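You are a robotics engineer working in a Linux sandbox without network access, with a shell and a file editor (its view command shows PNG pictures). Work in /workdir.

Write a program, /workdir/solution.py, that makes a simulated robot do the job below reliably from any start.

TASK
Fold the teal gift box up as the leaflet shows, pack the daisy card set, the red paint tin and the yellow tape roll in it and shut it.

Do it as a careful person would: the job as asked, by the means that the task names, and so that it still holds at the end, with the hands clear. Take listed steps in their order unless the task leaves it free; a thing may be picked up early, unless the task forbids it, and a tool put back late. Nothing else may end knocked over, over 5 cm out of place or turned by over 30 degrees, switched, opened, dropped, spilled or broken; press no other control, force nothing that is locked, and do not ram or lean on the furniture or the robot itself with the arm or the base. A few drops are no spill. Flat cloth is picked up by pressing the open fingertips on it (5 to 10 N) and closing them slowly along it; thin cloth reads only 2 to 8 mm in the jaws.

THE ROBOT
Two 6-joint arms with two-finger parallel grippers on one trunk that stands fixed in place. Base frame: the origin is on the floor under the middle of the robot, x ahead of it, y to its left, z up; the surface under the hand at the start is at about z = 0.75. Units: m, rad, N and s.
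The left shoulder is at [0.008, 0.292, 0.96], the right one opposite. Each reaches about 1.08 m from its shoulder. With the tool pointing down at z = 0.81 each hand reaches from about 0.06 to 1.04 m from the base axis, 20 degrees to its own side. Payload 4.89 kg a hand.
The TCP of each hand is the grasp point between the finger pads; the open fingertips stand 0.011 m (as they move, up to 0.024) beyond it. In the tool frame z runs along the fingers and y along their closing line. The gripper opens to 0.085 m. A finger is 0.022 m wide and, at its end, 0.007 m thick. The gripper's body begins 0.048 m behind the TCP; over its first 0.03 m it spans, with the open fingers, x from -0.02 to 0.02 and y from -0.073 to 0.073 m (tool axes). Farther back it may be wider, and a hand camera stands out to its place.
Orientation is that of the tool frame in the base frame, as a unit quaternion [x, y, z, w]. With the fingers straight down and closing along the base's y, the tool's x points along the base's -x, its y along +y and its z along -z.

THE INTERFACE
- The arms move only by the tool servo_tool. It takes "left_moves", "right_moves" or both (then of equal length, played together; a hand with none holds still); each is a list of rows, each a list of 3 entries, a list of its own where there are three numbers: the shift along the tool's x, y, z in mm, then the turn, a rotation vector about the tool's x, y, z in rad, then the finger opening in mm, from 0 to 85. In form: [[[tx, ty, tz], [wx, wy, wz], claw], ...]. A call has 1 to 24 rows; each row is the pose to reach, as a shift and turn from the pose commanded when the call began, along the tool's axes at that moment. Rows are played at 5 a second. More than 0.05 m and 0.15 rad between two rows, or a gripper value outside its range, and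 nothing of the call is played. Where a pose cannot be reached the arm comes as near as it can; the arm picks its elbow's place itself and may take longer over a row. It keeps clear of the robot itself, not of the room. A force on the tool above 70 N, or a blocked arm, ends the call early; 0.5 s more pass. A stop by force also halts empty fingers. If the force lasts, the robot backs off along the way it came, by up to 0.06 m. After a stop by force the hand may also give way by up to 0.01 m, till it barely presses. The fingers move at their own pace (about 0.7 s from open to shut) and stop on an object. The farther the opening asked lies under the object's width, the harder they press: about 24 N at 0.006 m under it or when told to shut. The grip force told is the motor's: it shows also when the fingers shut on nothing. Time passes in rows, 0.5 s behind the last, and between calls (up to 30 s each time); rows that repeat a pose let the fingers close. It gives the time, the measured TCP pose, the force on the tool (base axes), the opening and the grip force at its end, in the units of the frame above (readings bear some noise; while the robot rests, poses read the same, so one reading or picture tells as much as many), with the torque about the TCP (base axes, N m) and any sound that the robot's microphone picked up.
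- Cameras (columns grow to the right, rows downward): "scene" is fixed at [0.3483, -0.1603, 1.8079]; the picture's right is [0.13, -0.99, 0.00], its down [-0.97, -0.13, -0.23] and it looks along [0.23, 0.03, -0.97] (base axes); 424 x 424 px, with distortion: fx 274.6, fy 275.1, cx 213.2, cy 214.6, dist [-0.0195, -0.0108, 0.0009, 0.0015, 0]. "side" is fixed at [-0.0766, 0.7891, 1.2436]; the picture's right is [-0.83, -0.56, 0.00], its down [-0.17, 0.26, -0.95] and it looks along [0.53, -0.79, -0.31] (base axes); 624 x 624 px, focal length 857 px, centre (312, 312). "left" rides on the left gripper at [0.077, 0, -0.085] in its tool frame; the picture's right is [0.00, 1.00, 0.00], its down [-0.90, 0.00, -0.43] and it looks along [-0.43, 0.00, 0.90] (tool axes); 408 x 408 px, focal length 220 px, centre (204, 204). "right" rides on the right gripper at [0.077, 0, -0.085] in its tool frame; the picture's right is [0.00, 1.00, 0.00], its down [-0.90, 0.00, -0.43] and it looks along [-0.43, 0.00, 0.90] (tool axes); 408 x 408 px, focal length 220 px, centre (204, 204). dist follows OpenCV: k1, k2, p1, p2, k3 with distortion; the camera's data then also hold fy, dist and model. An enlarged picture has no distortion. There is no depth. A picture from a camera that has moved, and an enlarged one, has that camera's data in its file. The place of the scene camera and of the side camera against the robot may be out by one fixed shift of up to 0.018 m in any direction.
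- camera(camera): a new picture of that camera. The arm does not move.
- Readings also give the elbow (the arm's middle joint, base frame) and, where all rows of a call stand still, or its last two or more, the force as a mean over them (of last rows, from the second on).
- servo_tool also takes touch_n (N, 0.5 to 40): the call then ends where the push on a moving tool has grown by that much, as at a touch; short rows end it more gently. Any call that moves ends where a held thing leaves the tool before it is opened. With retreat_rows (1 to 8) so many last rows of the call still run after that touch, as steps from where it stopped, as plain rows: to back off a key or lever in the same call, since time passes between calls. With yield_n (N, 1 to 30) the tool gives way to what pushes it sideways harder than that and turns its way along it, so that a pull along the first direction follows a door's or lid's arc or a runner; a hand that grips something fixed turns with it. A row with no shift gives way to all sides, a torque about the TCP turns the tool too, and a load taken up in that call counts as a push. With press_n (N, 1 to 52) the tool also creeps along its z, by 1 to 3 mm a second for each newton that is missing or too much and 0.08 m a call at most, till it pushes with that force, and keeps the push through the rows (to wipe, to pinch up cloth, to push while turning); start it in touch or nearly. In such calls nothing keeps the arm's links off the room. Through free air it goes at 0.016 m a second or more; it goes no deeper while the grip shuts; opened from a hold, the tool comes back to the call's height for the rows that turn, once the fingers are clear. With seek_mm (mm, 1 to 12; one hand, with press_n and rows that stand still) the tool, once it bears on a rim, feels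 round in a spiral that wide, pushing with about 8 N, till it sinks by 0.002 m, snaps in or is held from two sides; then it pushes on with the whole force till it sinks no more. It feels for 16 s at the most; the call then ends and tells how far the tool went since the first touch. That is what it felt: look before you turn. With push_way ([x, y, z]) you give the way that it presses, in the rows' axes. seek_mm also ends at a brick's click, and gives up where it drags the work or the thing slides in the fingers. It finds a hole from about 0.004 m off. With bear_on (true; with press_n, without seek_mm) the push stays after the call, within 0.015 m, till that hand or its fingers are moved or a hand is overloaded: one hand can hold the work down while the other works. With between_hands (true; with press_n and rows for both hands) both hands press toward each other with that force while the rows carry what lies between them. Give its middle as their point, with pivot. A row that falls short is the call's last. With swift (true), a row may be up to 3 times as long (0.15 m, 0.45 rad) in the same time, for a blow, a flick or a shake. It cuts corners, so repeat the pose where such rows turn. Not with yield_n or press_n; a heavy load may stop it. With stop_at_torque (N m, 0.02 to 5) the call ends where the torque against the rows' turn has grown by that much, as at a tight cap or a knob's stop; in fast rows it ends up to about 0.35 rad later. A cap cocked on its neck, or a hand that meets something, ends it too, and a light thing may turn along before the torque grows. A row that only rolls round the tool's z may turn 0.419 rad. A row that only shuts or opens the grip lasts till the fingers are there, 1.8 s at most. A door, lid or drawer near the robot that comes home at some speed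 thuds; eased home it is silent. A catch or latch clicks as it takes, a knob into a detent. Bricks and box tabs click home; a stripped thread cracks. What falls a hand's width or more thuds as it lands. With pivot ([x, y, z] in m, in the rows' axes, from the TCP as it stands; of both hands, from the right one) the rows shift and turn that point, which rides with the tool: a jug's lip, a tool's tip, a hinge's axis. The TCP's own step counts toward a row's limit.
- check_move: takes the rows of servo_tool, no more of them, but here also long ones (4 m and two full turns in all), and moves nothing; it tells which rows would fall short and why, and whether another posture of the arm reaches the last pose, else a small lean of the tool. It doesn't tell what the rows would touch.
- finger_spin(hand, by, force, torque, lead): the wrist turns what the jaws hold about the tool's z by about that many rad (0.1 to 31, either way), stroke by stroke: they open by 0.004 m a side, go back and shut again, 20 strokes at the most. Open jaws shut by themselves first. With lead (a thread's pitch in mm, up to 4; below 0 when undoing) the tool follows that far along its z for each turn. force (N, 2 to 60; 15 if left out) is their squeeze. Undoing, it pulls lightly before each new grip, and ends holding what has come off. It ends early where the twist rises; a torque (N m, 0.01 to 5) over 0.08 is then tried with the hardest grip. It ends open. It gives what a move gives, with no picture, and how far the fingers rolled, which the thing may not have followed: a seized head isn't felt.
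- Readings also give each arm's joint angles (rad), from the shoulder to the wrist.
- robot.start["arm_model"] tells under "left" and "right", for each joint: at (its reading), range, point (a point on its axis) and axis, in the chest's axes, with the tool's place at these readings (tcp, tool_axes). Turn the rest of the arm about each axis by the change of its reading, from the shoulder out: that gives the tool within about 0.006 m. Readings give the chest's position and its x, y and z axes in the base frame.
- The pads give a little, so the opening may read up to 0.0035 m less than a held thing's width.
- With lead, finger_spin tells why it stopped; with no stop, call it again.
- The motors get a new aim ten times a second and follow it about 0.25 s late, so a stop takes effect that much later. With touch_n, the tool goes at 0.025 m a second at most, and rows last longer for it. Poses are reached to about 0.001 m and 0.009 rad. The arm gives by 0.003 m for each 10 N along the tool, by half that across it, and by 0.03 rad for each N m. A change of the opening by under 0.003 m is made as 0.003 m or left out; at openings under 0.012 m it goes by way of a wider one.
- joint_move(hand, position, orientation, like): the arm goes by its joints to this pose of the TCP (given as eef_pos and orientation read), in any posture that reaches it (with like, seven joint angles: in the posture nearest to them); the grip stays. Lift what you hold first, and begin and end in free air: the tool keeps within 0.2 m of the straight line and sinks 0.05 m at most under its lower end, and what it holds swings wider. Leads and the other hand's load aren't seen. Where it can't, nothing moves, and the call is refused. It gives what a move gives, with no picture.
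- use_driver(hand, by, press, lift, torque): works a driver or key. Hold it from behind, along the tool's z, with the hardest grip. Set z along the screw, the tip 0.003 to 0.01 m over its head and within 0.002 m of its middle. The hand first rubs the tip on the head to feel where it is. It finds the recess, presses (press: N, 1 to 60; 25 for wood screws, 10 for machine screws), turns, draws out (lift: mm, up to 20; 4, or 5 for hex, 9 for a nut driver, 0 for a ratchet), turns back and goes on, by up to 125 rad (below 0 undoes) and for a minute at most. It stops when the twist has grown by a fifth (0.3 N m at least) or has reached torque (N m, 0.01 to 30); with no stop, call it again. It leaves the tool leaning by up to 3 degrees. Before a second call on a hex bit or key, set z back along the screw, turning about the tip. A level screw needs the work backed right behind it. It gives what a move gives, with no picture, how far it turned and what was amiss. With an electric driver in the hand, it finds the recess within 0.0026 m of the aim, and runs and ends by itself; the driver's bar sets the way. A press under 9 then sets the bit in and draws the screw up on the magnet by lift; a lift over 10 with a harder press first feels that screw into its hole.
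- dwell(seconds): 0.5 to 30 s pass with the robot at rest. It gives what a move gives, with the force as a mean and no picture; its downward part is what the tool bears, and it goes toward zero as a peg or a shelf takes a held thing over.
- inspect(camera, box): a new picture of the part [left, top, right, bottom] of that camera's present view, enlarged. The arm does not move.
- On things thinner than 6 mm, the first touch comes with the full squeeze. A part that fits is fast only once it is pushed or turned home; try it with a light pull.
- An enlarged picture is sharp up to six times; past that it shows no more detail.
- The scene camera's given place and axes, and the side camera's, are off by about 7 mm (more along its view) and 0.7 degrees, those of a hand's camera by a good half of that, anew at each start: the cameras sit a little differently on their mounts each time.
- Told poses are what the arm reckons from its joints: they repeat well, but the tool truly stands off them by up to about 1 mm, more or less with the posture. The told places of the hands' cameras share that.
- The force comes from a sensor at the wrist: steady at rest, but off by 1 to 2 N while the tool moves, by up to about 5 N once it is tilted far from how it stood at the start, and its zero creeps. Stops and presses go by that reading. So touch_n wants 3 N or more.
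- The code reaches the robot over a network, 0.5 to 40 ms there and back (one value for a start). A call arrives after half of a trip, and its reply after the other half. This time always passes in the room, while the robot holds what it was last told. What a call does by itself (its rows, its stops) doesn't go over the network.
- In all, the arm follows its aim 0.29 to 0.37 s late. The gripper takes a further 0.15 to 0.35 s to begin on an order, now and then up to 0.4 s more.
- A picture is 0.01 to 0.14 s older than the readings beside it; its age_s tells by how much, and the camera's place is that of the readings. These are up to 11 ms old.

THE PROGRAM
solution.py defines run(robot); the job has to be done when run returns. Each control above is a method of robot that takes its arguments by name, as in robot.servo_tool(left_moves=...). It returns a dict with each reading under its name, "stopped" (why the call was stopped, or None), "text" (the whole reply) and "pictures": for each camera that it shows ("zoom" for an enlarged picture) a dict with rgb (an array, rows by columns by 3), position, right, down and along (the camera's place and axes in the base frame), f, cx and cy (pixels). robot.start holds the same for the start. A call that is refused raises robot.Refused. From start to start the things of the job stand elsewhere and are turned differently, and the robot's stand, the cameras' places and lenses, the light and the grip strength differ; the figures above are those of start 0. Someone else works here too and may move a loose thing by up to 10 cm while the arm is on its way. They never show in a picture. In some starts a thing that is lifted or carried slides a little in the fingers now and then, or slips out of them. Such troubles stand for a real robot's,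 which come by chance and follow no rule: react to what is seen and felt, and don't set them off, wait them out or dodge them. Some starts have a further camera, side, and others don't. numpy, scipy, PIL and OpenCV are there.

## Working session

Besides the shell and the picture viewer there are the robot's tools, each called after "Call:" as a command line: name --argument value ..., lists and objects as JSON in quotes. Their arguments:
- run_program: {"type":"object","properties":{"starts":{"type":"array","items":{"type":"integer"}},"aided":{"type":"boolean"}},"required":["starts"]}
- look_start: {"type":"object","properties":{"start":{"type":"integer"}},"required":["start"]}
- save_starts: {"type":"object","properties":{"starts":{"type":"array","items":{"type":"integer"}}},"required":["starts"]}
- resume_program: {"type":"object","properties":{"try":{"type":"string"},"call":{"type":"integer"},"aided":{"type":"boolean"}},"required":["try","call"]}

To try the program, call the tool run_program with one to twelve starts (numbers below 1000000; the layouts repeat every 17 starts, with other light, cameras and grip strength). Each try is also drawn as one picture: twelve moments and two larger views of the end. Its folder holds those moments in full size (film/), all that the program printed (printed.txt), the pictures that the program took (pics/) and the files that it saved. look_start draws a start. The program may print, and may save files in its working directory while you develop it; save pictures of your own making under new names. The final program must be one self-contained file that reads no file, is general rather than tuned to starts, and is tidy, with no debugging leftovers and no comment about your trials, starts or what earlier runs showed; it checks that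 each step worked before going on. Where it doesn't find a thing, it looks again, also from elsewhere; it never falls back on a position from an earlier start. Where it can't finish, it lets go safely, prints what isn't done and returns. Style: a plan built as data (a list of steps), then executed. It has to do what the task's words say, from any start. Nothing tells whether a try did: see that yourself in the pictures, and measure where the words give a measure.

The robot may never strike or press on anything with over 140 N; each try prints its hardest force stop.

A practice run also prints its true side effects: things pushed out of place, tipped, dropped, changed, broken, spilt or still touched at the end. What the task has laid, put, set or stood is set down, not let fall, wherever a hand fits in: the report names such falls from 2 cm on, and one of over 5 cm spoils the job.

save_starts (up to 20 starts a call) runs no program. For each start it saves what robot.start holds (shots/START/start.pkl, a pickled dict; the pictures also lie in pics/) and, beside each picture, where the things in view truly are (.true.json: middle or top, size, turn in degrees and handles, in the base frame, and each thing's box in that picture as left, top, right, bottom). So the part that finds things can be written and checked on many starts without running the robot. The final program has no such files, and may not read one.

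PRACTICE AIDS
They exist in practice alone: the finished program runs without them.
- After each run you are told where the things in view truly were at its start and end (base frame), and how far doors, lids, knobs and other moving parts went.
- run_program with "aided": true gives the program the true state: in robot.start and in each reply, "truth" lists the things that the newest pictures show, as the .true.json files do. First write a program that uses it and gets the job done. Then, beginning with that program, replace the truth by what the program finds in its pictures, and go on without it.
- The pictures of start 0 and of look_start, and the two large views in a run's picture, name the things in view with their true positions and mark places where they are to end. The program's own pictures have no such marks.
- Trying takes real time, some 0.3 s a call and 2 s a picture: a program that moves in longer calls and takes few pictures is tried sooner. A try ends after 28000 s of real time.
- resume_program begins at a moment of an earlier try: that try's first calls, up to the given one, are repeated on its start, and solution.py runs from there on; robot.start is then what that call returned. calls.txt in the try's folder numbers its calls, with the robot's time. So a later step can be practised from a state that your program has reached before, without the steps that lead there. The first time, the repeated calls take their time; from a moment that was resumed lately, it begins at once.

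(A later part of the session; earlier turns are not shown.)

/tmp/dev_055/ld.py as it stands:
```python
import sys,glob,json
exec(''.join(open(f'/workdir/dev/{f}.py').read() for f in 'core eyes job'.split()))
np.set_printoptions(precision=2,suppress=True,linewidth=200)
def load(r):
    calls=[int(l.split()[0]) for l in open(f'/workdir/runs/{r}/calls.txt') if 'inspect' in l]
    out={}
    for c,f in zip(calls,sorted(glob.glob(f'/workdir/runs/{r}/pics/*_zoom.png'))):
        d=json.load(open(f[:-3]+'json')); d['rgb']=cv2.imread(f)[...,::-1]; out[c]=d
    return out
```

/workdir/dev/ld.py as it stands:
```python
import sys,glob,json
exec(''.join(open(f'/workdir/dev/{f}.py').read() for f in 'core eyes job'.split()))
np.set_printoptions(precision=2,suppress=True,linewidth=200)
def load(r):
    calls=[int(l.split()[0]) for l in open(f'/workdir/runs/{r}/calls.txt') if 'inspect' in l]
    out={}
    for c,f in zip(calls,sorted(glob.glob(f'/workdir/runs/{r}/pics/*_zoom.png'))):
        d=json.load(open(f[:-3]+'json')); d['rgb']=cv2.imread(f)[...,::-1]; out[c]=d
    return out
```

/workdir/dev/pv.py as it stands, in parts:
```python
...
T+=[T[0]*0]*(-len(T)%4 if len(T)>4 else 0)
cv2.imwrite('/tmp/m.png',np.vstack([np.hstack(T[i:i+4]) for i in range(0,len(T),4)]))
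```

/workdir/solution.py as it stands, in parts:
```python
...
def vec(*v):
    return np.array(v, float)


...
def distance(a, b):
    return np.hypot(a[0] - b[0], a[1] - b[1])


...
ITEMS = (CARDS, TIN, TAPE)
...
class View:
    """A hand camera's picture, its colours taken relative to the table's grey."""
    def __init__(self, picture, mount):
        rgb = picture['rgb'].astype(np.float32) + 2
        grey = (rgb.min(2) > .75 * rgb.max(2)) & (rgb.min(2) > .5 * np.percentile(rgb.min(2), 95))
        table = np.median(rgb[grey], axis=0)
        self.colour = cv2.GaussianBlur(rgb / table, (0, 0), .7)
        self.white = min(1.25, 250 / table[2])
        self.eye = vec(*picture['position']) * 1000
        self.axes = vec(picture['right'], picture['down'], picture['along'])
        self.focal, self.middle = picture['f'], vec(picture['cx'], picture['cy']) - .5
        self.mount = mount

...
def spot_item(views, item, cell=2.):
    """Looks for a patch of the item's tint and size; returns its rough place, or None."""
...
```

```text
truly, at the start (base frame, m): teal gift box middle [0.501, -0.187, 0.751], turned -70.0 degrees; daisy card set middle [0.566, 0.042, 0.759], turned 34.0 degrees; teal gift box inside top [0.502, -0.186, 0.753], turned -70.0 degrees; red paint tin middle [0.715, 0.036, 0.76], turned 153.0 degrees; yellow tape roll middle [0.616, -0.395, 0.759], turned -61.0 degrees; leaflet middle [0.801, -0.542, 0.883], turned -98.0 degrees; teal gift box right side middle [0.539, -0.29, 0.751], turned to 0.0 degrees (shut 90.0, open 0.0); teal gift box right back ear middle [0.621, -0.26, 0.751], turned to 0.0 degrees (shut 90.0, open 0.0); teal gift box right front ear middle [0.455, -0.321, 0.751], turned to 0.0 degrees (shut 90.0, open 0.0); teal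 gift box left back ear middle [0.545, -0.053, 0.751], turned to 0.0 degrees (shut 90.0, open 0.0); teal gift box left lid wing middle [0.629, -0.032, 0.751], turned to 0.0 degrees (shut 90.0, open 0.0); teal gift box left side middle [0.462, -0.083, 0.751], turned to 0.0 degrees (shut 90.0, open 0.0); teal gift box right lid wing middle [0.699, -0.221, 0.751], turned to 0.0 degrees (shut 90.0, open 0.0); teal gift box lid middle [0.661, -0.127, 0.751], turned to 0.0 degrees (shut 90.0, open 0.0); teal gift box back wall middle [0.584, -0.156, 0.751], turned to -0.0 degrees (shut 90.0, open 0.0); teal gift box lid flap middle [0.735, -0.1, 0.751], turned to 0.0 degrees (shut 90.0, open 0.0)
truly, at the end (base frame, m): teal gift box middle [0.584, 0.039, 0.751], turned -1.0 degrees; daisy card set middle [0.628, 0.039, 0.762], turned -91.0 degrees; teal gift box inside top [0.584, 0.041, 0.753], turned -1.0 degrees; red paint tin middle [0.55, 0.066, 0.763], turned 180.0 degrees; yellow tape roll middle [0.545, 0.012, 0.762], turned 41.0 degrees; teal gift box left back ear middle [0.515, 0.106, 0.77], turned to 89.2 degrees (shut 90.0, open 0.0); teal gift box back wall middle [0.585, 0.109, 0.771], turned to 86.5 degrees (shut 90.0, open 0.0); leaflet middle [0.801, -0.542, 0.883], turned -98.0 degrees; teal gift box right back ear middle [0.655, 0.104, 0.771], turned to 89.2 degrees (shut 90.0, open 0.0); teal gift box lid middle [0.584, 0.046, 0.791], turned to 92.4 degrees (shut 90.0, open 0.0); teal gift box left lid wing middle [0.498, 0.044, 0.777], turned to 93.0 degrees (shut 90.0, open 0.0); teal gift box left side middle [0.492, 0.04, 0.771], turned to 89.6 degrees (shut 90.0, open 0.0)
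truly, parts that move: teal gift box right side turns from 90 (shut) to 0 (open) degrees: 0 at the start, 0 to 156.9 on the way, 89.3 at the end; teal gift box right back ear turns from 90 (shut) to 0 (open) degrees: 0 at the start, -62 to 154.2 on the way, 89.2 at the end; teal gift box right front ear turns from 90 (shut) to 0 (open) degrees: 0 at the start, -62.1 to 153.7 on the way, 89.5 at the end; teal gift box left back ear turns from 90 (shut) to 0 (open) degrees: 0 at the start, -78.9 to 155.1 on the way, 89.2 at the end; teal gift box left lid wing turns from 90 (shut) to 0 (open) degrees: 0 at the start, 0 to 172 on the way, 93 at the end; teal gift box left side turns from 90 (shut) to 0 (open) degrees: 0 at the start, 0 to 161.5 on the way, 89.6 at the end; teal gift box right lid wing turns from 90 (shut) to 0 (open) degrees: 0 at the start, 0 to 172 on the way, 93.5 at the end; teal gift box lid turns from 90 (shut) to 0 (open) degrees: 0 at the start, 0 to 92.4 on the way, 92.4 at the end

start 3021: the program ran to its end; ended at 790 s after 363 calls; force stops 0; side effects: none; picture: runs/062_start3021/film.png
truly, at the start (base frame, m): teal gift box middle [0.532, -0.197, 0.751], turned -67.0 degrees; daisy card set middle [0.401, 0.045, 0.759], turned 25.0 degrees; teal gift box inside top [0.533, -0.196, 0.753], turned -67.0 degrees; red paint tin middle [0.642, 0.051, 0.76], turned -36.0 degrees; yellow tape roll middle [0.447, -0.442, 0.759], turned 108.0 degrees; teal gift box left lid wing middle [0.652, -0.036, 0.751], turned to 0.0 degrees (shut 90.0, open 0.0); teal gift box left back ear middle [0.569, -0.061, 0.751], turned to 0.0 degrees (shut 90.0, open 0.0); teal gift box lid middle [0.689, -0.13, 0.751], turned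 to 0.0 degrees (shut 90.0, open 0.0); teal gift box lid flap middle [0.761, -0.099, 0.751], turned to 0.0 degrees (shut 90.0, open 0.0); teal gift box right front ear middle [0.493, -0.334, 0.751], turned to 0.0 degrees (shut 90.0, open 0.0); teal gift box left side middle [0.488, -0.095, 0.751], turned to 0.0 degrees (shut 90.0, open 0.0); teal gift box back wall middle [0.613, -0.162, 0.751], turned to -0.0 degrees (shut 90.0, open 0.0); teal gift box right side middle [0.575, -0.299, 0.751], turned to 0.0 degrees (shut 90.0, open 0.0); teal gift box inner wall middle [0.41, -0.249, 0.751], turned to 0.0 degrees (shut 90.0, open 0.0); teal gift box wall top middle [0.43, -0.24, 0.751], turned to -0.0 degrees (shut 90.0, open 0.0); teal gift box front wall middle [0.45, -0.232, 0.751], turned to -0.0 degrees (shut 90.0, open 0.0)
truly, at the end (base frame, m): teal gift box middle [0.585, 0.041, 0.751], turned -2.0 degrees; daisy card set middle [0.628, 0.04, 0.762], turned -92.0 degrees; teal gift box inside top [0.585, 0.043, 0.753], turned -2.0 degrees; red paint tin middle [0.552, 0.068, 0.763], turned -2.0 degrees; yellow tape roll middle [0.547, 0.012, 0.762], turned -147.0 degrees; teal gift box left back ear middle [0.517, 0.109, 0.77], turned to 89.2 degrees (shut 90.0, open 0.0); teal gift box back wall middle [0.587, 0.111, 0.771], turned to 86.9 degrees (shut 90.0, open 0.0); leaflet middle [0.802, -0.533, 0.883], turned -98.0 degrees; teal gift box right back ear middle [0.657, 0.105, 0.771], turned to 89.2 degrees (shut 90.0, open 0.0); teal gift box left lid wing middle [0.5, 0.049, 0.773], turned to 101.0 degrees (shut 90.0, open 0.0); teal gift box lid middle [0.585, 0.048, 0.787], turned to 95.3 degrees (shut 90.0, open 0.0); teal gift box left side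 middle [0.493, 0.044, 0.771], turned to 89.6 degrees (shut 90.0, open 0.0)
truly, parts that move: teal gift box left lid wing turns from 90 (shut) to 0 (open) degrees: 0 at the start, -0.5 to 172 on the way, 101 at the end; teal gift box left back ear turns from 90 (shut) to 0 (open) degrees: 0 at the start, -78.9 to 153.7 on the way, 89.2 at the end; teal gift box lid turns from 90 (shut) to 0 (open) degrees: 0 at the start, 0 to 95.3 on the way, 95.3 at the end; teal gift box lid flap turns from 90 (shut) to 0 (open) degrees: 0 at the start, -0.7 to 101.3 on the way, 84 at the end; teal gift box right front ear turns from 90 (shut) to 0 (open) degrees: 0 at the start, -78.7 to 156.7 on the way, 89.5 at the end; teal gift box left side turns from 90 (shut) to 0 (open) degrees: 0 at the start, 0 to 161.5 on the way, 89.6 at the end; teal gift box back wall turns from 90 (shut) to 0 (open) degrees: -0 at the start, -0.2 to 90.7 on the way, 86.9 at the end; teal gift box right side turns from 90 (shut) to 0 (open) degrees: 0 at the start, 0 to 160.8 on the way, 89.4 at the end

start 3034: the program ran to its end; ended at 844 s after 397 calls; force stops 0; side effects: none; picture: runs/062_start3034/film.png
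truly, at the start (base frame, m): teal gift box middle [0.67, -0.156, 0.751], turned -78.0 degrees; daisy card set middle [0.43, -0.248, 0.759], turned 90.0 degrees; teal gift box inside top [0.671, -0.155, 0.753], turned -78.0 degrees; red paint tin middle [0.669, 0.002, 0.76], turned 12.0 degrees; yellow tape roll middle [0.315, -0.401, 0.759], turned 11.0 degrees; teal gift box left side middle [0.646, -0.047, 0.751], turned to 0.0 degrees (shut 90.0, open 0.0); teal gift box left back ear middle [0.732, -0.029, 0.751], turned to 0.0 degrees (shut 90.0, open 0.0); teal gift box right front ear middle [0.606, -0.282, 0.751], turned to 0.0 degrees (shut 90.0, open 0.0); teal gift box left front ear middle [0.559, -0.067, 0.751], turned to 0.0 degrees (shut 90.0, open 0.0); teal gift box left lid wing middle [0.818, -0.02, 0.751], turned to 0.0 degrees (shut 90.0, open 0.0); teal gift box inner wall middle [0.54, -0.184, 0.751], turned to 0.0 degrees (shut 90.0, open 0.0); leaflet middle [0.782, -0.545, 0.883], turned -98.0 degrees; teal gift box right side middle [0.693, -0.264, 0.751], turned to 0.0 degrees (shut 90.0, open 0.0); teal gift box wall top middle [0.562, -0.179, 0.751], turned to -0.0 degrees (shut 90.0, open 0.0); teal gift box back wall middle [0.756, -0.137, 0.751], turned to -0.0 degrees (shut 90.0, open 0.0); teal gift box front wall middle [0.583, -0.174, 0.751], turned to -0.0 degrees (shut 90.0, open 0.0)
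truly, at the end (base frame, m): teal gift box middle [0.582, 0.039, 0.751], turned 0.0 degrees; daisy card set middle [0.626, 0.039, 0.762], turned 90.0 degrees; teal gift box inside top [0.582, 0.041, 0.753], turned 0.0 degrees; red paint tin middle [0.548, 0.066, 0.763], turned 0.0 degrees; yellow tape roll middle [0.544, 0.012, 0.762], turned 109.0 degrees; teal gift box left back ear middle [0.512, 0.105, 0.77], turned to 89.2 degrees (shut 90.0, open 0.0); teal gift box back wall middle [0.582, 0.11, 0.771], turned to 86.8 degrees (shut 90.0, open 0.0); leaflet middle [0.782, -0.545, 0.883], turned -98.0 degrees; teal gift box right back ear middle [0.652, 0.105, 0.77], turned to 89.2 degrees (shut 90.0, open 0.0); teal gift box lid middle [0.582, 0.046, 0.788], turned to 94.9 degrees (shut 90.0, open 0.0); teal gift box left lid wing middle [0.497, 0.044, 0.774], turned to 98.9 degrees (shut 90.0, open 0.0); teal gift box left side middle [0.491, 0.039, 0.771], turned to 89.6 degrees (shut 90.0, open 0.0)
truly, parts that move: teal gift box left side turns from 90 (shut) to 0 (open) degrees: 0 at the start, 0 to 161.5 on the way, 89.6 at the end; teal gift box left back ear turns from 90 (shut) to 0 (open) degrees: 0 at the start, -78.9 to 157.2 on the way, 89.2 at the end; teal gift box right front ear turns from 90 (shut) to 0 (open) degrees: 0 at the start, -78.6 to 153.8 on the way, 89.5 at the end; teal gift box left front ear turns from 90 (shut) to 0 (open) degrees: 0 at the start, -78.9 to 154.2 on the way, 89.5 at the end; teal gift box left lid wing turns from 90 (shut) to 0 (open) degrees: 0 at the start, -0.1 to 169.8 on the way, 98.9 at the end; teal gift box inner wall turns from 90 (shut) to 0 (open) degrees: 0 at the start, 0 to 125 on the way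, 91.4 at the end; teal gift box right side turns from 90 (shut) to 0 (open) degrees: 0 at the start, 0 to 160.7 on the way, 89.5 at the end; teal gift box wall top turns from 90 (shut) to 0 (open) degrees: -0 at the start, -0.1 to 93.7 on the way, 87.5 at the end
```

```bash
cd /workdir; cmp solution.py dev/solution_062.py && cmp solution.py runs/062_start3034/solution.py && echo same; cat runs/062_*/printed.txt | wc -c; cat > /tmp/a.py <<'E'
exec(open('/workdir/dev/ld.py').read())
import os
T=[]
for r in sorted(os.listdir('runs')):
    if not r.startswith('062'): continue
    P=load(r); cs=sorted(P); out=[]
    for c in cs:
        p=P[c]; z=p['position'][2]
        if .98<z<1.0:
            v=View(p,np.zeros(6)); d=v.axes[2]; tcp=v.eye+vec(d[0],d[1],0)/np.hypot(d[0],d[1])*77
            S=[(distance(s,tcp),i.tint[0],s) for i in ITEMS for s in [spot_item([v],i)] if s]
            k=min(S) if S else None
            out.append('%d:%s(%d,%d)'%(c,k[1],k[2].x,k[2].y) if k else '%d:-'%c)
    print(r[-4:],' '.join(out))
    im=cv2.resize(P[cs[-1]]['rgb'][110:290,114:294,::-1],(220,220),interpolation=cv2.INTER_CUBIC); cv2.putText(im,r[-4:],(4,16),0,.55,(0,0,255),1); T.append(im)
cv2.imwrite('/tmp/m.png',np.vstack([np.hstack(T[:6]),np.hstack(T[6:])]))
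E
python3 /tmp/a.py
```

```text
same
0
3010 37:p(599,3)
3012 
3014 
3016 
3017 
3018 
3019 
3020 
3021 
3023 
3025 
3034 299:p(451,-483)
```

View /tmp/m.png

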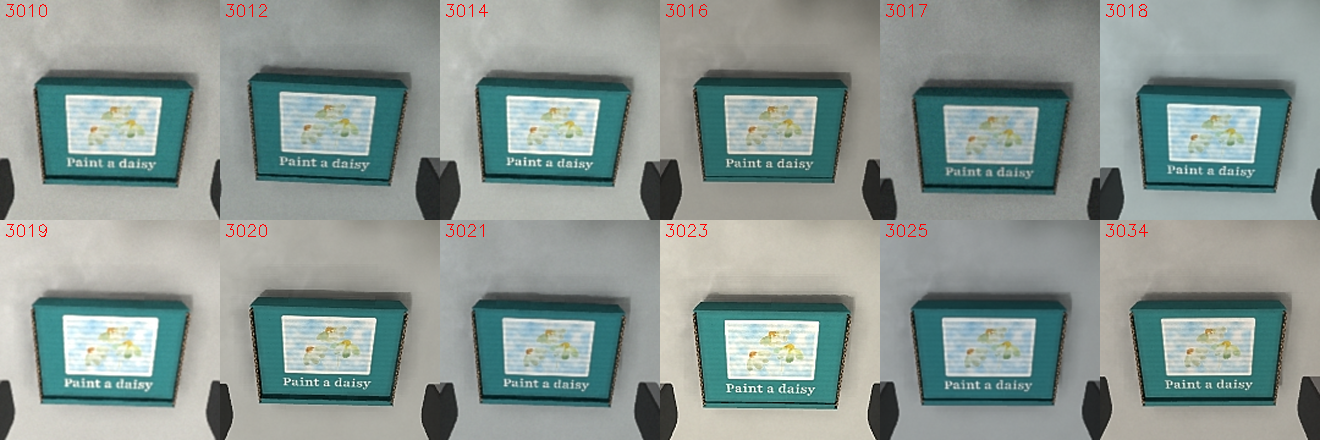

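```bash
cd /workdir && cmp solution.py dev/solution_062.py && echo same && wc -l solution.py && ls && cat /tmp/a.py && cat dev/ld.py
```

```text
same
1185 solution.py
__pycache__
dev
pics
runs
shots
solution.py
start0
exec(open('/workdir/dev/ld.py').read())
import os
T=[]
for r in sorted(os.listdir('runs')):
    if not r.startswith('062'): continue
    P=load(r); cs=sorted(P); out=[]
    for c in cs:
        p=P[c]; z=p['position'][2]
        if .98<z<1.0:
            v=View(p,np.zeros(6)); d=v.axes[2]; tcp=v.eye+vec(d[0],d[1],0)/np.hypot(d[0],d[1])*77
            S=[(distance(s,tcp),i.tint[0],s) for i in ITEMS for s in [spot_item([v],i)] if s]
            k=min(S) if S else None
            out.append('%d:%s(%d,%d)'%(c,k[1],k[2].x,k[2].y) if k else '%d:-'%c)
    print(r[-4:],' '.join(out))
    im=cv2.resize(P[cs[-1]]['rgb'][110:290,114:294,::-1],(220,220),interpolation=cv2.INTER_CUBIC); cv2.putText(im,r[-4:],(4,16),0,.55,(0,0,255),1); T.append(im)
cv2.imwrite('/tmp/m.png',np.vstack([np.hstack(T[:6]),np.hstack(T[6:])]))
import sys,glob,json
exec(''.join(open(f'/workdir/dev/{f}.py').read() for f in 'core eyes job'.split()))
np.set_printoptions(precision=2,suppress=True,linewidth=200)
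def load(r):
    calls=[int(l.split()[0]) for l in open(f'/workdir/runs/{r}/calls.txt') if 'inspect' in l]
    out={}
    for c,f in zip(calls,sorted(glob.glob(f'/workdir/runs/{r}/pics/*_zoom.png'))):
        d=json.load(open(f[:-3]+'json')); d['rgb']=cv2.imread(f)[...,::-1]; out[c]=d
    return out
```

```bash
cd /workdir && cat solution.py | sed -n 1,400p
```

```text
"""Folds the teal gift box, packs the card set, the paint tin and the tape roll in it, and shuts it.

Lengths are in mm and angles in degrees. PLAN, at the end of the file, lists the steps; each returns whether it worked.
"""
import re
from collections import namedtuple

import cv2
import numpy as np
from scipy.optimize import least_squares
from scipy.spatial.distance import cdist
from scipy.spatial.transform import Rotation

# ---------------------------------------------------------------- moving

HANDS = ('left', 'right')
UP = np.array([0., 0., 1.])
SHOULDER = {'left': (60., 420.), 'right': (60., -420.)}
DOWN = np.diag([-1., 1., -1.])
PAD = 4.5  # thickness of a fingertip
STIFFNESS = 1.85  # of an arm, in N per mm
Pose = namedtuple('Pose', 'p R grip')


class Trouble(Exception):
    pass


def vec(*v):
    return np.array(v, float)


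def sin(deg):
    return np.sin(np.radians(deg))


def cos(deg):
    return np.cos(np.radians(deg))


def about(axis, deg):
    return Rotation.from_rotvec(np.asarray(axis, float) * np.radians(deg)).as_matrix()


def heading(deg):
    return vec(cos(deg), sin(deg), 0)


def distance(a, b):
    return np.hypot(a[0] - b[0], a[1] - b[1])


def bearing(a, b):
    """The heading from a to b, from 0 to 360 degrees."""
    return np.degrees(np.arctan2(b[1] - a[1], b[0] - a[0])) % 360


def wrap(deg, period=360.):
    return (deg + period / 2) % period - period / 2


def reach(grip):
    """How far the fingertips stand beyond the TCP at this opening."""
    return np.sqrt(57.15 ** 2 - (grip / 2 - 6.2) ** 2) - 32.9


def attitude(camera, lean=0., toward=0.):
    """Fingers down, the camera at one heading, the wrist leaning toward another."""
    return about(heading(toward + 90), lean) @ about(UP, camera - 180) @ DOWN


def tip_pose(point, R, grip=0., across=0.):
    """The pose that puts the fingertips' line, `across` mm along the closing line, at a point."""
    return Pose(point - R @ vec(0, across, reach(grip)), R, grip)


class Arms:
    def __init__(self, robot):
        self.robot = robot
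        self.now = robot.start
        self.aim = {h: self.pose(h) for h in HANDS}
        self.pressing = set()
        self.clicks = 0

    def pose(self, hand):
        return Pose(np.array(self.now[hand + '_eef_pos']) * 1000,
                    Rotation.from_quat(self.now[hand + '_orientation']).as_matrix(),
                    float(np.clip(self.now[hand + '_gripper_width'] * 1000, 0, 85)))

    def tip(self, hand, across=0.):
        p, R, grip = self.pose(hand)
        return p + R @ vec(0, across, reach(grip))

    def force(self, hand):
        return np.array(self.now[hand + '_ft_force'], float)

    def play(self, paths, patience=8, **options):
        """Plays rows of poses. It goes on after a row that fell short, or a flap that slid off the fingers."""
        rows = {}
        for hand, path in paths.items():
            p0, R0, _ = self.aim[hand]
            rows[hand + '_moves'] = [[(R0.T @ (p - p0)).tolist(), Rotation.from_matrix(R0.T @ R).as_rotvec().tolist(), float(grip)]
                                     for p, R, grip in path[:24]]
        self.now = self.robot.servo_tool(**rows, **options)
        stopped = self.now['stopped']
        self.clicks += self.now['text'].count('click')
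        short = re.search(r'out of reach.*?row (\d+)', self.now['text'])
        row = re.search(r'row (\d+)', stopped) if stopped else short
        played = int(row.group(1)) if row else 24
        for hand, path in paths.items():
            last = path[:played][-1]
            self.aim[hand] = self.pose(hand)._replace(grip=last.grip) if stopped or short or 'press_n' in options else last
        if stopped and 'left the tool' not in stopped:
            return stopped
        rest = {hand: path[max(1, played - 1) if stopped else played:] for hand, path in paths.items()}
        if any(rest.values()) and patience:
            return self.move(rest, step=41, turn=8.5, patience=patience - bool(row), **options)
        return 'out of reach' if short else None if patience else stopped

    def move(self, ways, step=30., turn=7., hold=0, **options):
        """Takes each hand through its poses in straight rows; returns why it stopped, if it did."""
        ways = {h: [w] if isinstance(w, Pose) else list(w) for h, w in ways.items()}
        at = {h: self.aim[h] for h in ways}
        paths = {h: [] for h in ways}
        for i in range(max(map(len, ways.values()))):
            to = {h: w[min(i, len(w) - 1)] for h, w in ways.items()}
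            spin = {h: Rotation.from_matrix(at[h].R.T @ to[h].R).as_rotvec() for h in ways}
            count = int(np.ceil(max(max(np.linalg.norm(to[h].p - at[h].p) / step,
                                        np.degrees(np.linalg.norm(spin[h])) / turn, 1) for h in ways) - 1e-6))
            for h in ways:
                for f in np.arange(1, count + 1) / count:
                    paths[h].append(Pose(at[h].p + f * (to[h].p - at[h].p),
                                         at[h].R @ Rotation.from_rotvec(f * spin[h]).as_matrix(),
                                         at[h].grip + f * (to[h].grip - at[h].grip)))
            at = to
        return self.play({h: path + [path[-1]] * hold for h, path in paths.items()}, **options)

    def go(self, hand, way, **options):
        stopped = self.move({hand: way}, **options)
        if stopped:
            raise Trouble('the %s hand was stopped: %s' % (hand, stopped))

    def shifted(self, hand, shift):
        return self.aim[hand]._replace(p=self.aim[hand].p + shift)

    def grip(self, hand, opening):
        self.go(hand, self.aim[hand]._replace(grip=opening), hold=4)

    def feel(self, hand, shift, force=3.5, step=2.):
        """Moves by the shift until something is touched; tells whether it was."""
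        return bool(self.move({hand: self.shifted(hand, shift)}, step=step, touch_n=force))

    def bear(self, hand, force):
        """Leaves the hand pressing straight down, with no drag to any side."""
        self.pressing.add(hand)
        zero, shift = self.force(hand), vec(0, 0, 0)
        for _ in range(2):
            way = self.aim[hand].R.T @ -UP
            self.move({hand: self.shifted(hand, shift)}, hold=4, press_n=force, bear_on=True, push_way=way.tolist())
            shift = (self.force(hand) - zero) * vec(1, 1, 0) / STIFFNESS

    def settle(self, hand):
        """In free air the commanded pose is the measured one."""
        self.go(hand, self.aim[hand], hold=1)
        self.aim[hand] = self.pose(hand)._replace(grip=self.aim[hand].grip)

    def ease(self, hand):
        if hand in self.pressing:
            self.pressing.remove(hand)
            self.go(hand, self.shifted(hand, 40 * UP), step=10)
            self.settle(hand)

    def fly(self, goals, height):
        """Up to a height of the fingertips, across while the wrist turns the way its joints allow, and down."""
        ways = {}
        for hand, goal in goals.items():
            self.ease(hand)
            ends = []
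            for p, R, _ in (self.aim[hand], goal):
                tilt = np.cross(-UP, R[:, 2])
                tilt *= np.arccos(np.clip(-R[2, 2], -1, 1)) / max(np.linalg.norm(tilt), 1e-9)
                x = Rotation.from_rotvec(-tilt).apply(R[:, 0])
                middle = bearing(p, SHOULDER[hand]) + (15 if hand == 'left' else -15)
                camera = middle + wrap(np.degrees(np.arctan2(x[1], x[0])) - middle)
                tip = p + R[:, 2] * reach(0)
                ends.append(np.r_[tip[:2], max(tip[2], height), tilt, camera])
            way = []
            for f in (0, 1 / 3, 2 / 3, 1):
                e = ends[0] + f * (ends[1] - ends[0])
                R = Rotation.from_rotvec(e[3:6]).as_matrix() @ attitude(e[6])
                way.append(Pose(e[:3] - R[:, 2] * reach(0), R, goal.grip if f else self.aim[hand].grip))
            ways[hand] = way + [goal]
        stopped = self.move(ways, step=40, turn=8, hold=2)
        if stopped:
            raise Trouble('a hand was stopped on its way: %s' % stopped)
        for hand in goals:
            if np.linalg.norm(self.pose(hand).p - self.aim[hand].p) > 1.5:
                self.aim[hand] = self.pose(hand)._replace(grip=self.aim[hand].grip)
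                self.go(hand, goals[hand])


# ---------------------------------------------------------------- the things

TABLE = 750.
CARD = 3.  # thickness of the box's card
Item = namedtuple('Item', 'name length width height tint')
CARDS = Item('daisy card set', 78., 55., 18., 'pastel')
TIN = Item('red paint tin', 74., 49., 20., 'red')
TAPE = Item('yellow tape roll', 44., 44., 19., 'yellow')
TRAY = (Item('outside', 186., 141., 41., 'teal'), Item('inside', 178., 122., 41., 'teal'))
ITEMS = (CARDS, TIN, TAPE)
Place = namedtuple('Place', 'x y yaw')
Panel = namedtuple('Panel', 'parent crease out outline')


def both_halves(*half):
    return list(half) + [(-x, y) for x, y in half[::-1]]


def box_panels():
    """The flat blank: x to the box's right side, y to its lid; `out` is the heading away from each crease."""
    panels = {
        'base': Panel(None, (0, 0), 0, both_halves((91.4, -69.1), (91.4, 69.1))),
        'front wall': Panel('base', (0, -69.1), -90, both_halves((93.2, -69.1), (93.2, -107.1))),
        'wall top': Panel('front wall', (0, -107.1), -90, both_halves((89.2, -107.1), (89.2, -114))),
        'inner wall': Panel('wall top', (0, -114), -90, both_halves(
            (89.2, -114), (86, -150), (68, -150), (66, -153), (35, -153), (33, -150))),
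        'back wall': Panel('base', (0, 69.1), 90, both_halves((91.7, 69.1), (91.7, 108.2))),
        'lid': Panel('back wall', (0, 108.2), 90, both_halves((88, 108.2), (88, 236))),
        'flap': Panel('lid', (0, 236), 90, both_halves((82, 236), (70.5, 265)))}
    for hand, s in (('left', -1), ('right', 1)):
        for name, parent, (x, y), out, outline in (
                ('side', 'base', (91.4, 0), 90 - 90 * s, ((91.4, -66.7), (129.7, -66.7), (129.7, 66.7), (91.4, 66.7))),
                ('front ear', hand + ' side', (0, -65.7), -90, ((94.6, -65.7), (128, -65.7), (128, -94.2), (118, -114.7), (94.6, -114.7))),
                ('back ear', hand + ' side', (0, 65.7), 90, ((94.6, 65.7), (128, 65.7), (128, 90.7), (118, 110.7), (94.6, 110.7))),
                ('wing', 'lid', (87, 0), 90 - 90 * s, ((87, 114), (101.5, 121.5), (110.5, 134), (117.4, 149), (117.4, 217), (87, 229)))):
            panels[hand + ' ' + name] = Panel(parent, (s * x, y), out, [(s * u, v) for u, v in outline])
    return panels


PANELS = box_panels()


def folded(name, points, folds):
    """Where points of a flat panel lie, in the box's frame, with the creases at these angles."""
    while name != 'base':
        parent, crease, out, _ = PANELS[name]
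        hinge = vec(*crease, CARD / 2)
        points = (points - hinge) @ about(heading(out - 90), folds.get(name, 0)).T + hinge
        name = parent
    return points


def box_faces(folds, loose=()):
    """For an eye in the box's frame, the faces that it sees, and whether each is firmly placed."""
    sheets = [[folded(name, vec(*[(x, y, z) for x, y in panel.outline]), folds) for z in (0, CARD)] + [name not in loose]
              for name, panel in PANELS.items()]
    return lambda eye: [(inner if (eye - inner[0]) @ (inner[0] - outer[0]) > 0 else outer, firm) for outer, inner, firm in sheets]


def footprint(item):
    if item is TAPE:
        return vec(*[heading(a) * item.width / 2 for a in range(0, 360, 20)])
    return vec(*[(x * item.length / 2, y * item.width / 2, 0) for x, y in ((1, 1), (-1, 1), (-1, -1), (1, -1))])


def rim(item):
    corners = footprint(item)
    return np.linspace(corners, np.roll(corners, 1, 0), 24).reshape(-1, 3)


def item_faces(item, floor):
    return lambda eye: [(footprint(item) + (floor + item.height) * UP, True)]


def placed(place, points):
    return np.asarray(points, float) @ about(UP, place[2]).T + vec(place[0], place[1], TABLE)


def local(place, points):
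    return (points - vec(place[0], place[1], TABLE)) @ about(UP, place[2])


# ---------------------------------------------------------------- seeing

MAP_CORNER, MAP_SIZE = vec(100, -760), vec(960, 1560)
CONTRAST = {'teal': (-1, 1, 0), 'red': (1, -1, 0), 'yellow': (.5, .5, -1), 'pastel': (0, .5, .5)}
MOUNT_PLAY = vec(3, 3, 3, .005, .005, .005)


class View:
    """A hand camera's picture, its colours taken relative to the table's grey."""

    def __init__(self, picture, mount):
        rgb = picture['rgb'].astype(np.float32) + 2
        grey = (rgb.min(2) > .75 * rgb.max(2)) & (rgb.min(2) > .5 * np.percentile(rgb.min(2), 95))
        table = np.median(rgb[grey], axis=0)
        self.colour = cv2.GaussianBlur(rgb / table, (0, 0), .7)
        self.white = min(1.25, 250 / table[2])
        self.eye = vec(*picture['position']) * 1000
        self.axes = vec(picture['right'], picture['down'], picture['along'])
        self.focal, self.middle = picture['f'], vec(picture['cx'], picture['cy']) - .5
        self.mount = mount

    def pixels(self, points, mount=None):
        mount = self.mount if mount is None else mount
        seen = (points - self.eye) @ (Rotation.from_rotvec(mount[3:]).as_matrix() @ self.axes).T + mount[:3]
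        return self.middle + self.focal * seen[..., :2] / np.maximum(seen[..., 2:], 1)

    @staticmethod
    def sample(image, pixels, outside=0.):
        return cv2.remap(image.astype(np.float32), pixels.astype(np.float32), None, cv2.INTER_LINEAR,
                         borderMode=cv2.BORDER_CONSTANT, borderValue=outside)

    def mask(self, tint):
        r, g, b = cv2.split(self.colour)
        teal = (g > 1.55 * r) & (b < 1.35 * g) & (g > .17)
        return {'teal': teal,
                'table': ~teal & (np.minimum(r, b) > .5),
                'red': (r > 1.5 * g) & (r > 1.5 * b) & (g < 1.25 * b) & (r > .3),
                'yellow': (g > 1.6 * b) & (g > .72 * r) & (r > g) & (r > .4),
                'pastel': (b > 1.07 * r) & (b > 1.02 * g) & (r > .55) | (b > self.white)
                          | (r > 1.2 * g) & (r < 1.7 * g) & (g > 1.15 * b) & (g < 1.7 * b) & (r > .6)}[tint]

    def shows(self, tint, points):
        """The share of these points that is seen in that tint."""
        return self.sample(self.mask(tint), self.pixels(points)[None]).mean()

    def fold_angle(self, place, folds, name, edge, angles):
        """At which of the angles a panel's brown cut edge shows against the teal; None if at none."""
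        lines = self.pixels(np.array([placed(place, folded(name, edge, {**folds, name: a})) for a in angles]))
        brown = np.median(self.sample(self.colour[..., 0] / self.colour[..., 1], lines), axis=1)
        return angles[brown.argmax()] if brown.max() > np.median(brown) + .2 else None

    def from_above(self, tint, height, cell):
        """How much of each cell of a map of the table shows that tint."""
        x, y = np.meshgrid(*[np.arange(0, size, cell) + corner for corner, size in zip(MAP_CORNER, MAP_SIZE)])
        return self.sample(self.mask(tint), self.pixels(np.dstack([x, y, np.full_like(x, TABLE + height)])))

    def outline(self, faces, place, span):
        """Points on the firm parts of a model's outline, and the outline's normals in the picture."""
        covered = np.zeros(self.colour.shape[:2], np.uint8)
        points, normals = [], []
        for face, firm in faces(local(place, self.eye)):
            corners = self.pixels(placed(place, face))
            cv2.fillPoly(covered, [np.round(corners * 16).astype(np.int32)], 1, shift=4)
            sense = np.sign(cv2.contourArea(corners.astype(np.float32), oriented=True))
            for a, b, (dx, dy) in zip(face, np.roll(face, -1, 0), np.roll(corners, -1, 0) - corners):
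                count = int(np.linalg.norm(b - a) / 5) * firm
                points += [a + (b - a) * (i + .5) / count for i in range(count)]
                normals += [sense * vec(dy, -dx) / max(np.hypot(dx, dy), 1e-6)] * count
        points, normals = np.array(points), np.array(normals)
        beyond = self.pixels(placed(place, points))[:, None] + normals[:, None] * np.arange(2, span + 1.1, .5)[:, None]
        outer = self.sample(covered, beyond, 1).max(1) < .5
        return points[outer], normals[outer]

    def edges(self, faces, place, tint, span):
        """Outline points, their normals, where along these the picture has the edge, and how many points are in sight."""
        points, normals = self.outline(faces, place, span)
        if not len(points):
            return points, normals, normals, 0
        lines = self.pixels(placed(place, points))[:, None] + normals[:, None] * np.arange(-span - 1, span + 1.1, .5)[:, None]
        profile = self.sample(self.colour @ np.float32(CONTRAST[tint]), lines, np.nan)
        drop = np.nan_to_num(profile[:, :-4] - profile[:, 4:])
        rows, best = np.arange(len(drop)), drop[:, 1:-1].argmax(1) + 1
        before, peak, after = (drop[rows, best + i] for i in (-1, 0, 1))
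        good = (peak > .08) & (peak >= np.maximum(before, after))
        in_sight = len(points)
        if tint == 'teal':
            table = self.mask('table')
            good &= self.sample(table, lines[rows, best + 2, None] + 3 * normals[:, None])[:, 0] > .5
            in_sight = max(in_sight / 2, (good | (self.sample(table | self.mask('teal'), lines[:, -1:])[:, 0] > .5)).sum())
        finer = .25 * (before - after) / np.minimum(before - 2 * peak + after, -1e-6)
        found = lines[rows, best + 2] + normals * finer[:, None]
        return points[good], normals[good], found[good], in_sight


def fit_outline(views, faces, place, tint, mounts=()):
    """Slides and turns a model till its outline meets the pictures' edges; the listed camera mounts are fitted too.

    Returns the place and the share of the outline that was met."""
    def trial_mounts(state):
        return {id(m): state[4 + 6 * i:10 + 6 * i] * MOUNT_PLAY for i, m in enumerate(mounts)}

    def misses(state):
        trial = trial_mounts(state)
        return np.concatenate([((view.pixels(placed(state, points), trial.get(id(view.mount))) - found) * normals).sum(1)
                               for view, (points, normals, found, _) in zip(views, edges)]) + state[3]

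    def cost(state):
        miss = misses(state) * 6 / span
        return np.r_[np.sign(miss) * np.sqrt(np.log1p(miss ** 2)), 3 * state[3], 1.5 * state[4:], (state[:3] - place) / 50]

    state = np.concatenate([place, [0]] + [m / MOUNT_PLAY for m in mounts])
    for span in (10, 6, 3):
        edges = [view.edges(faces, state, tint, span) for view in views]
        if sum(len(e[0]) for e in edges) < 8:
            return place, 0.
        state = least_squares(cost, state).x
        for mount in mounts:
```

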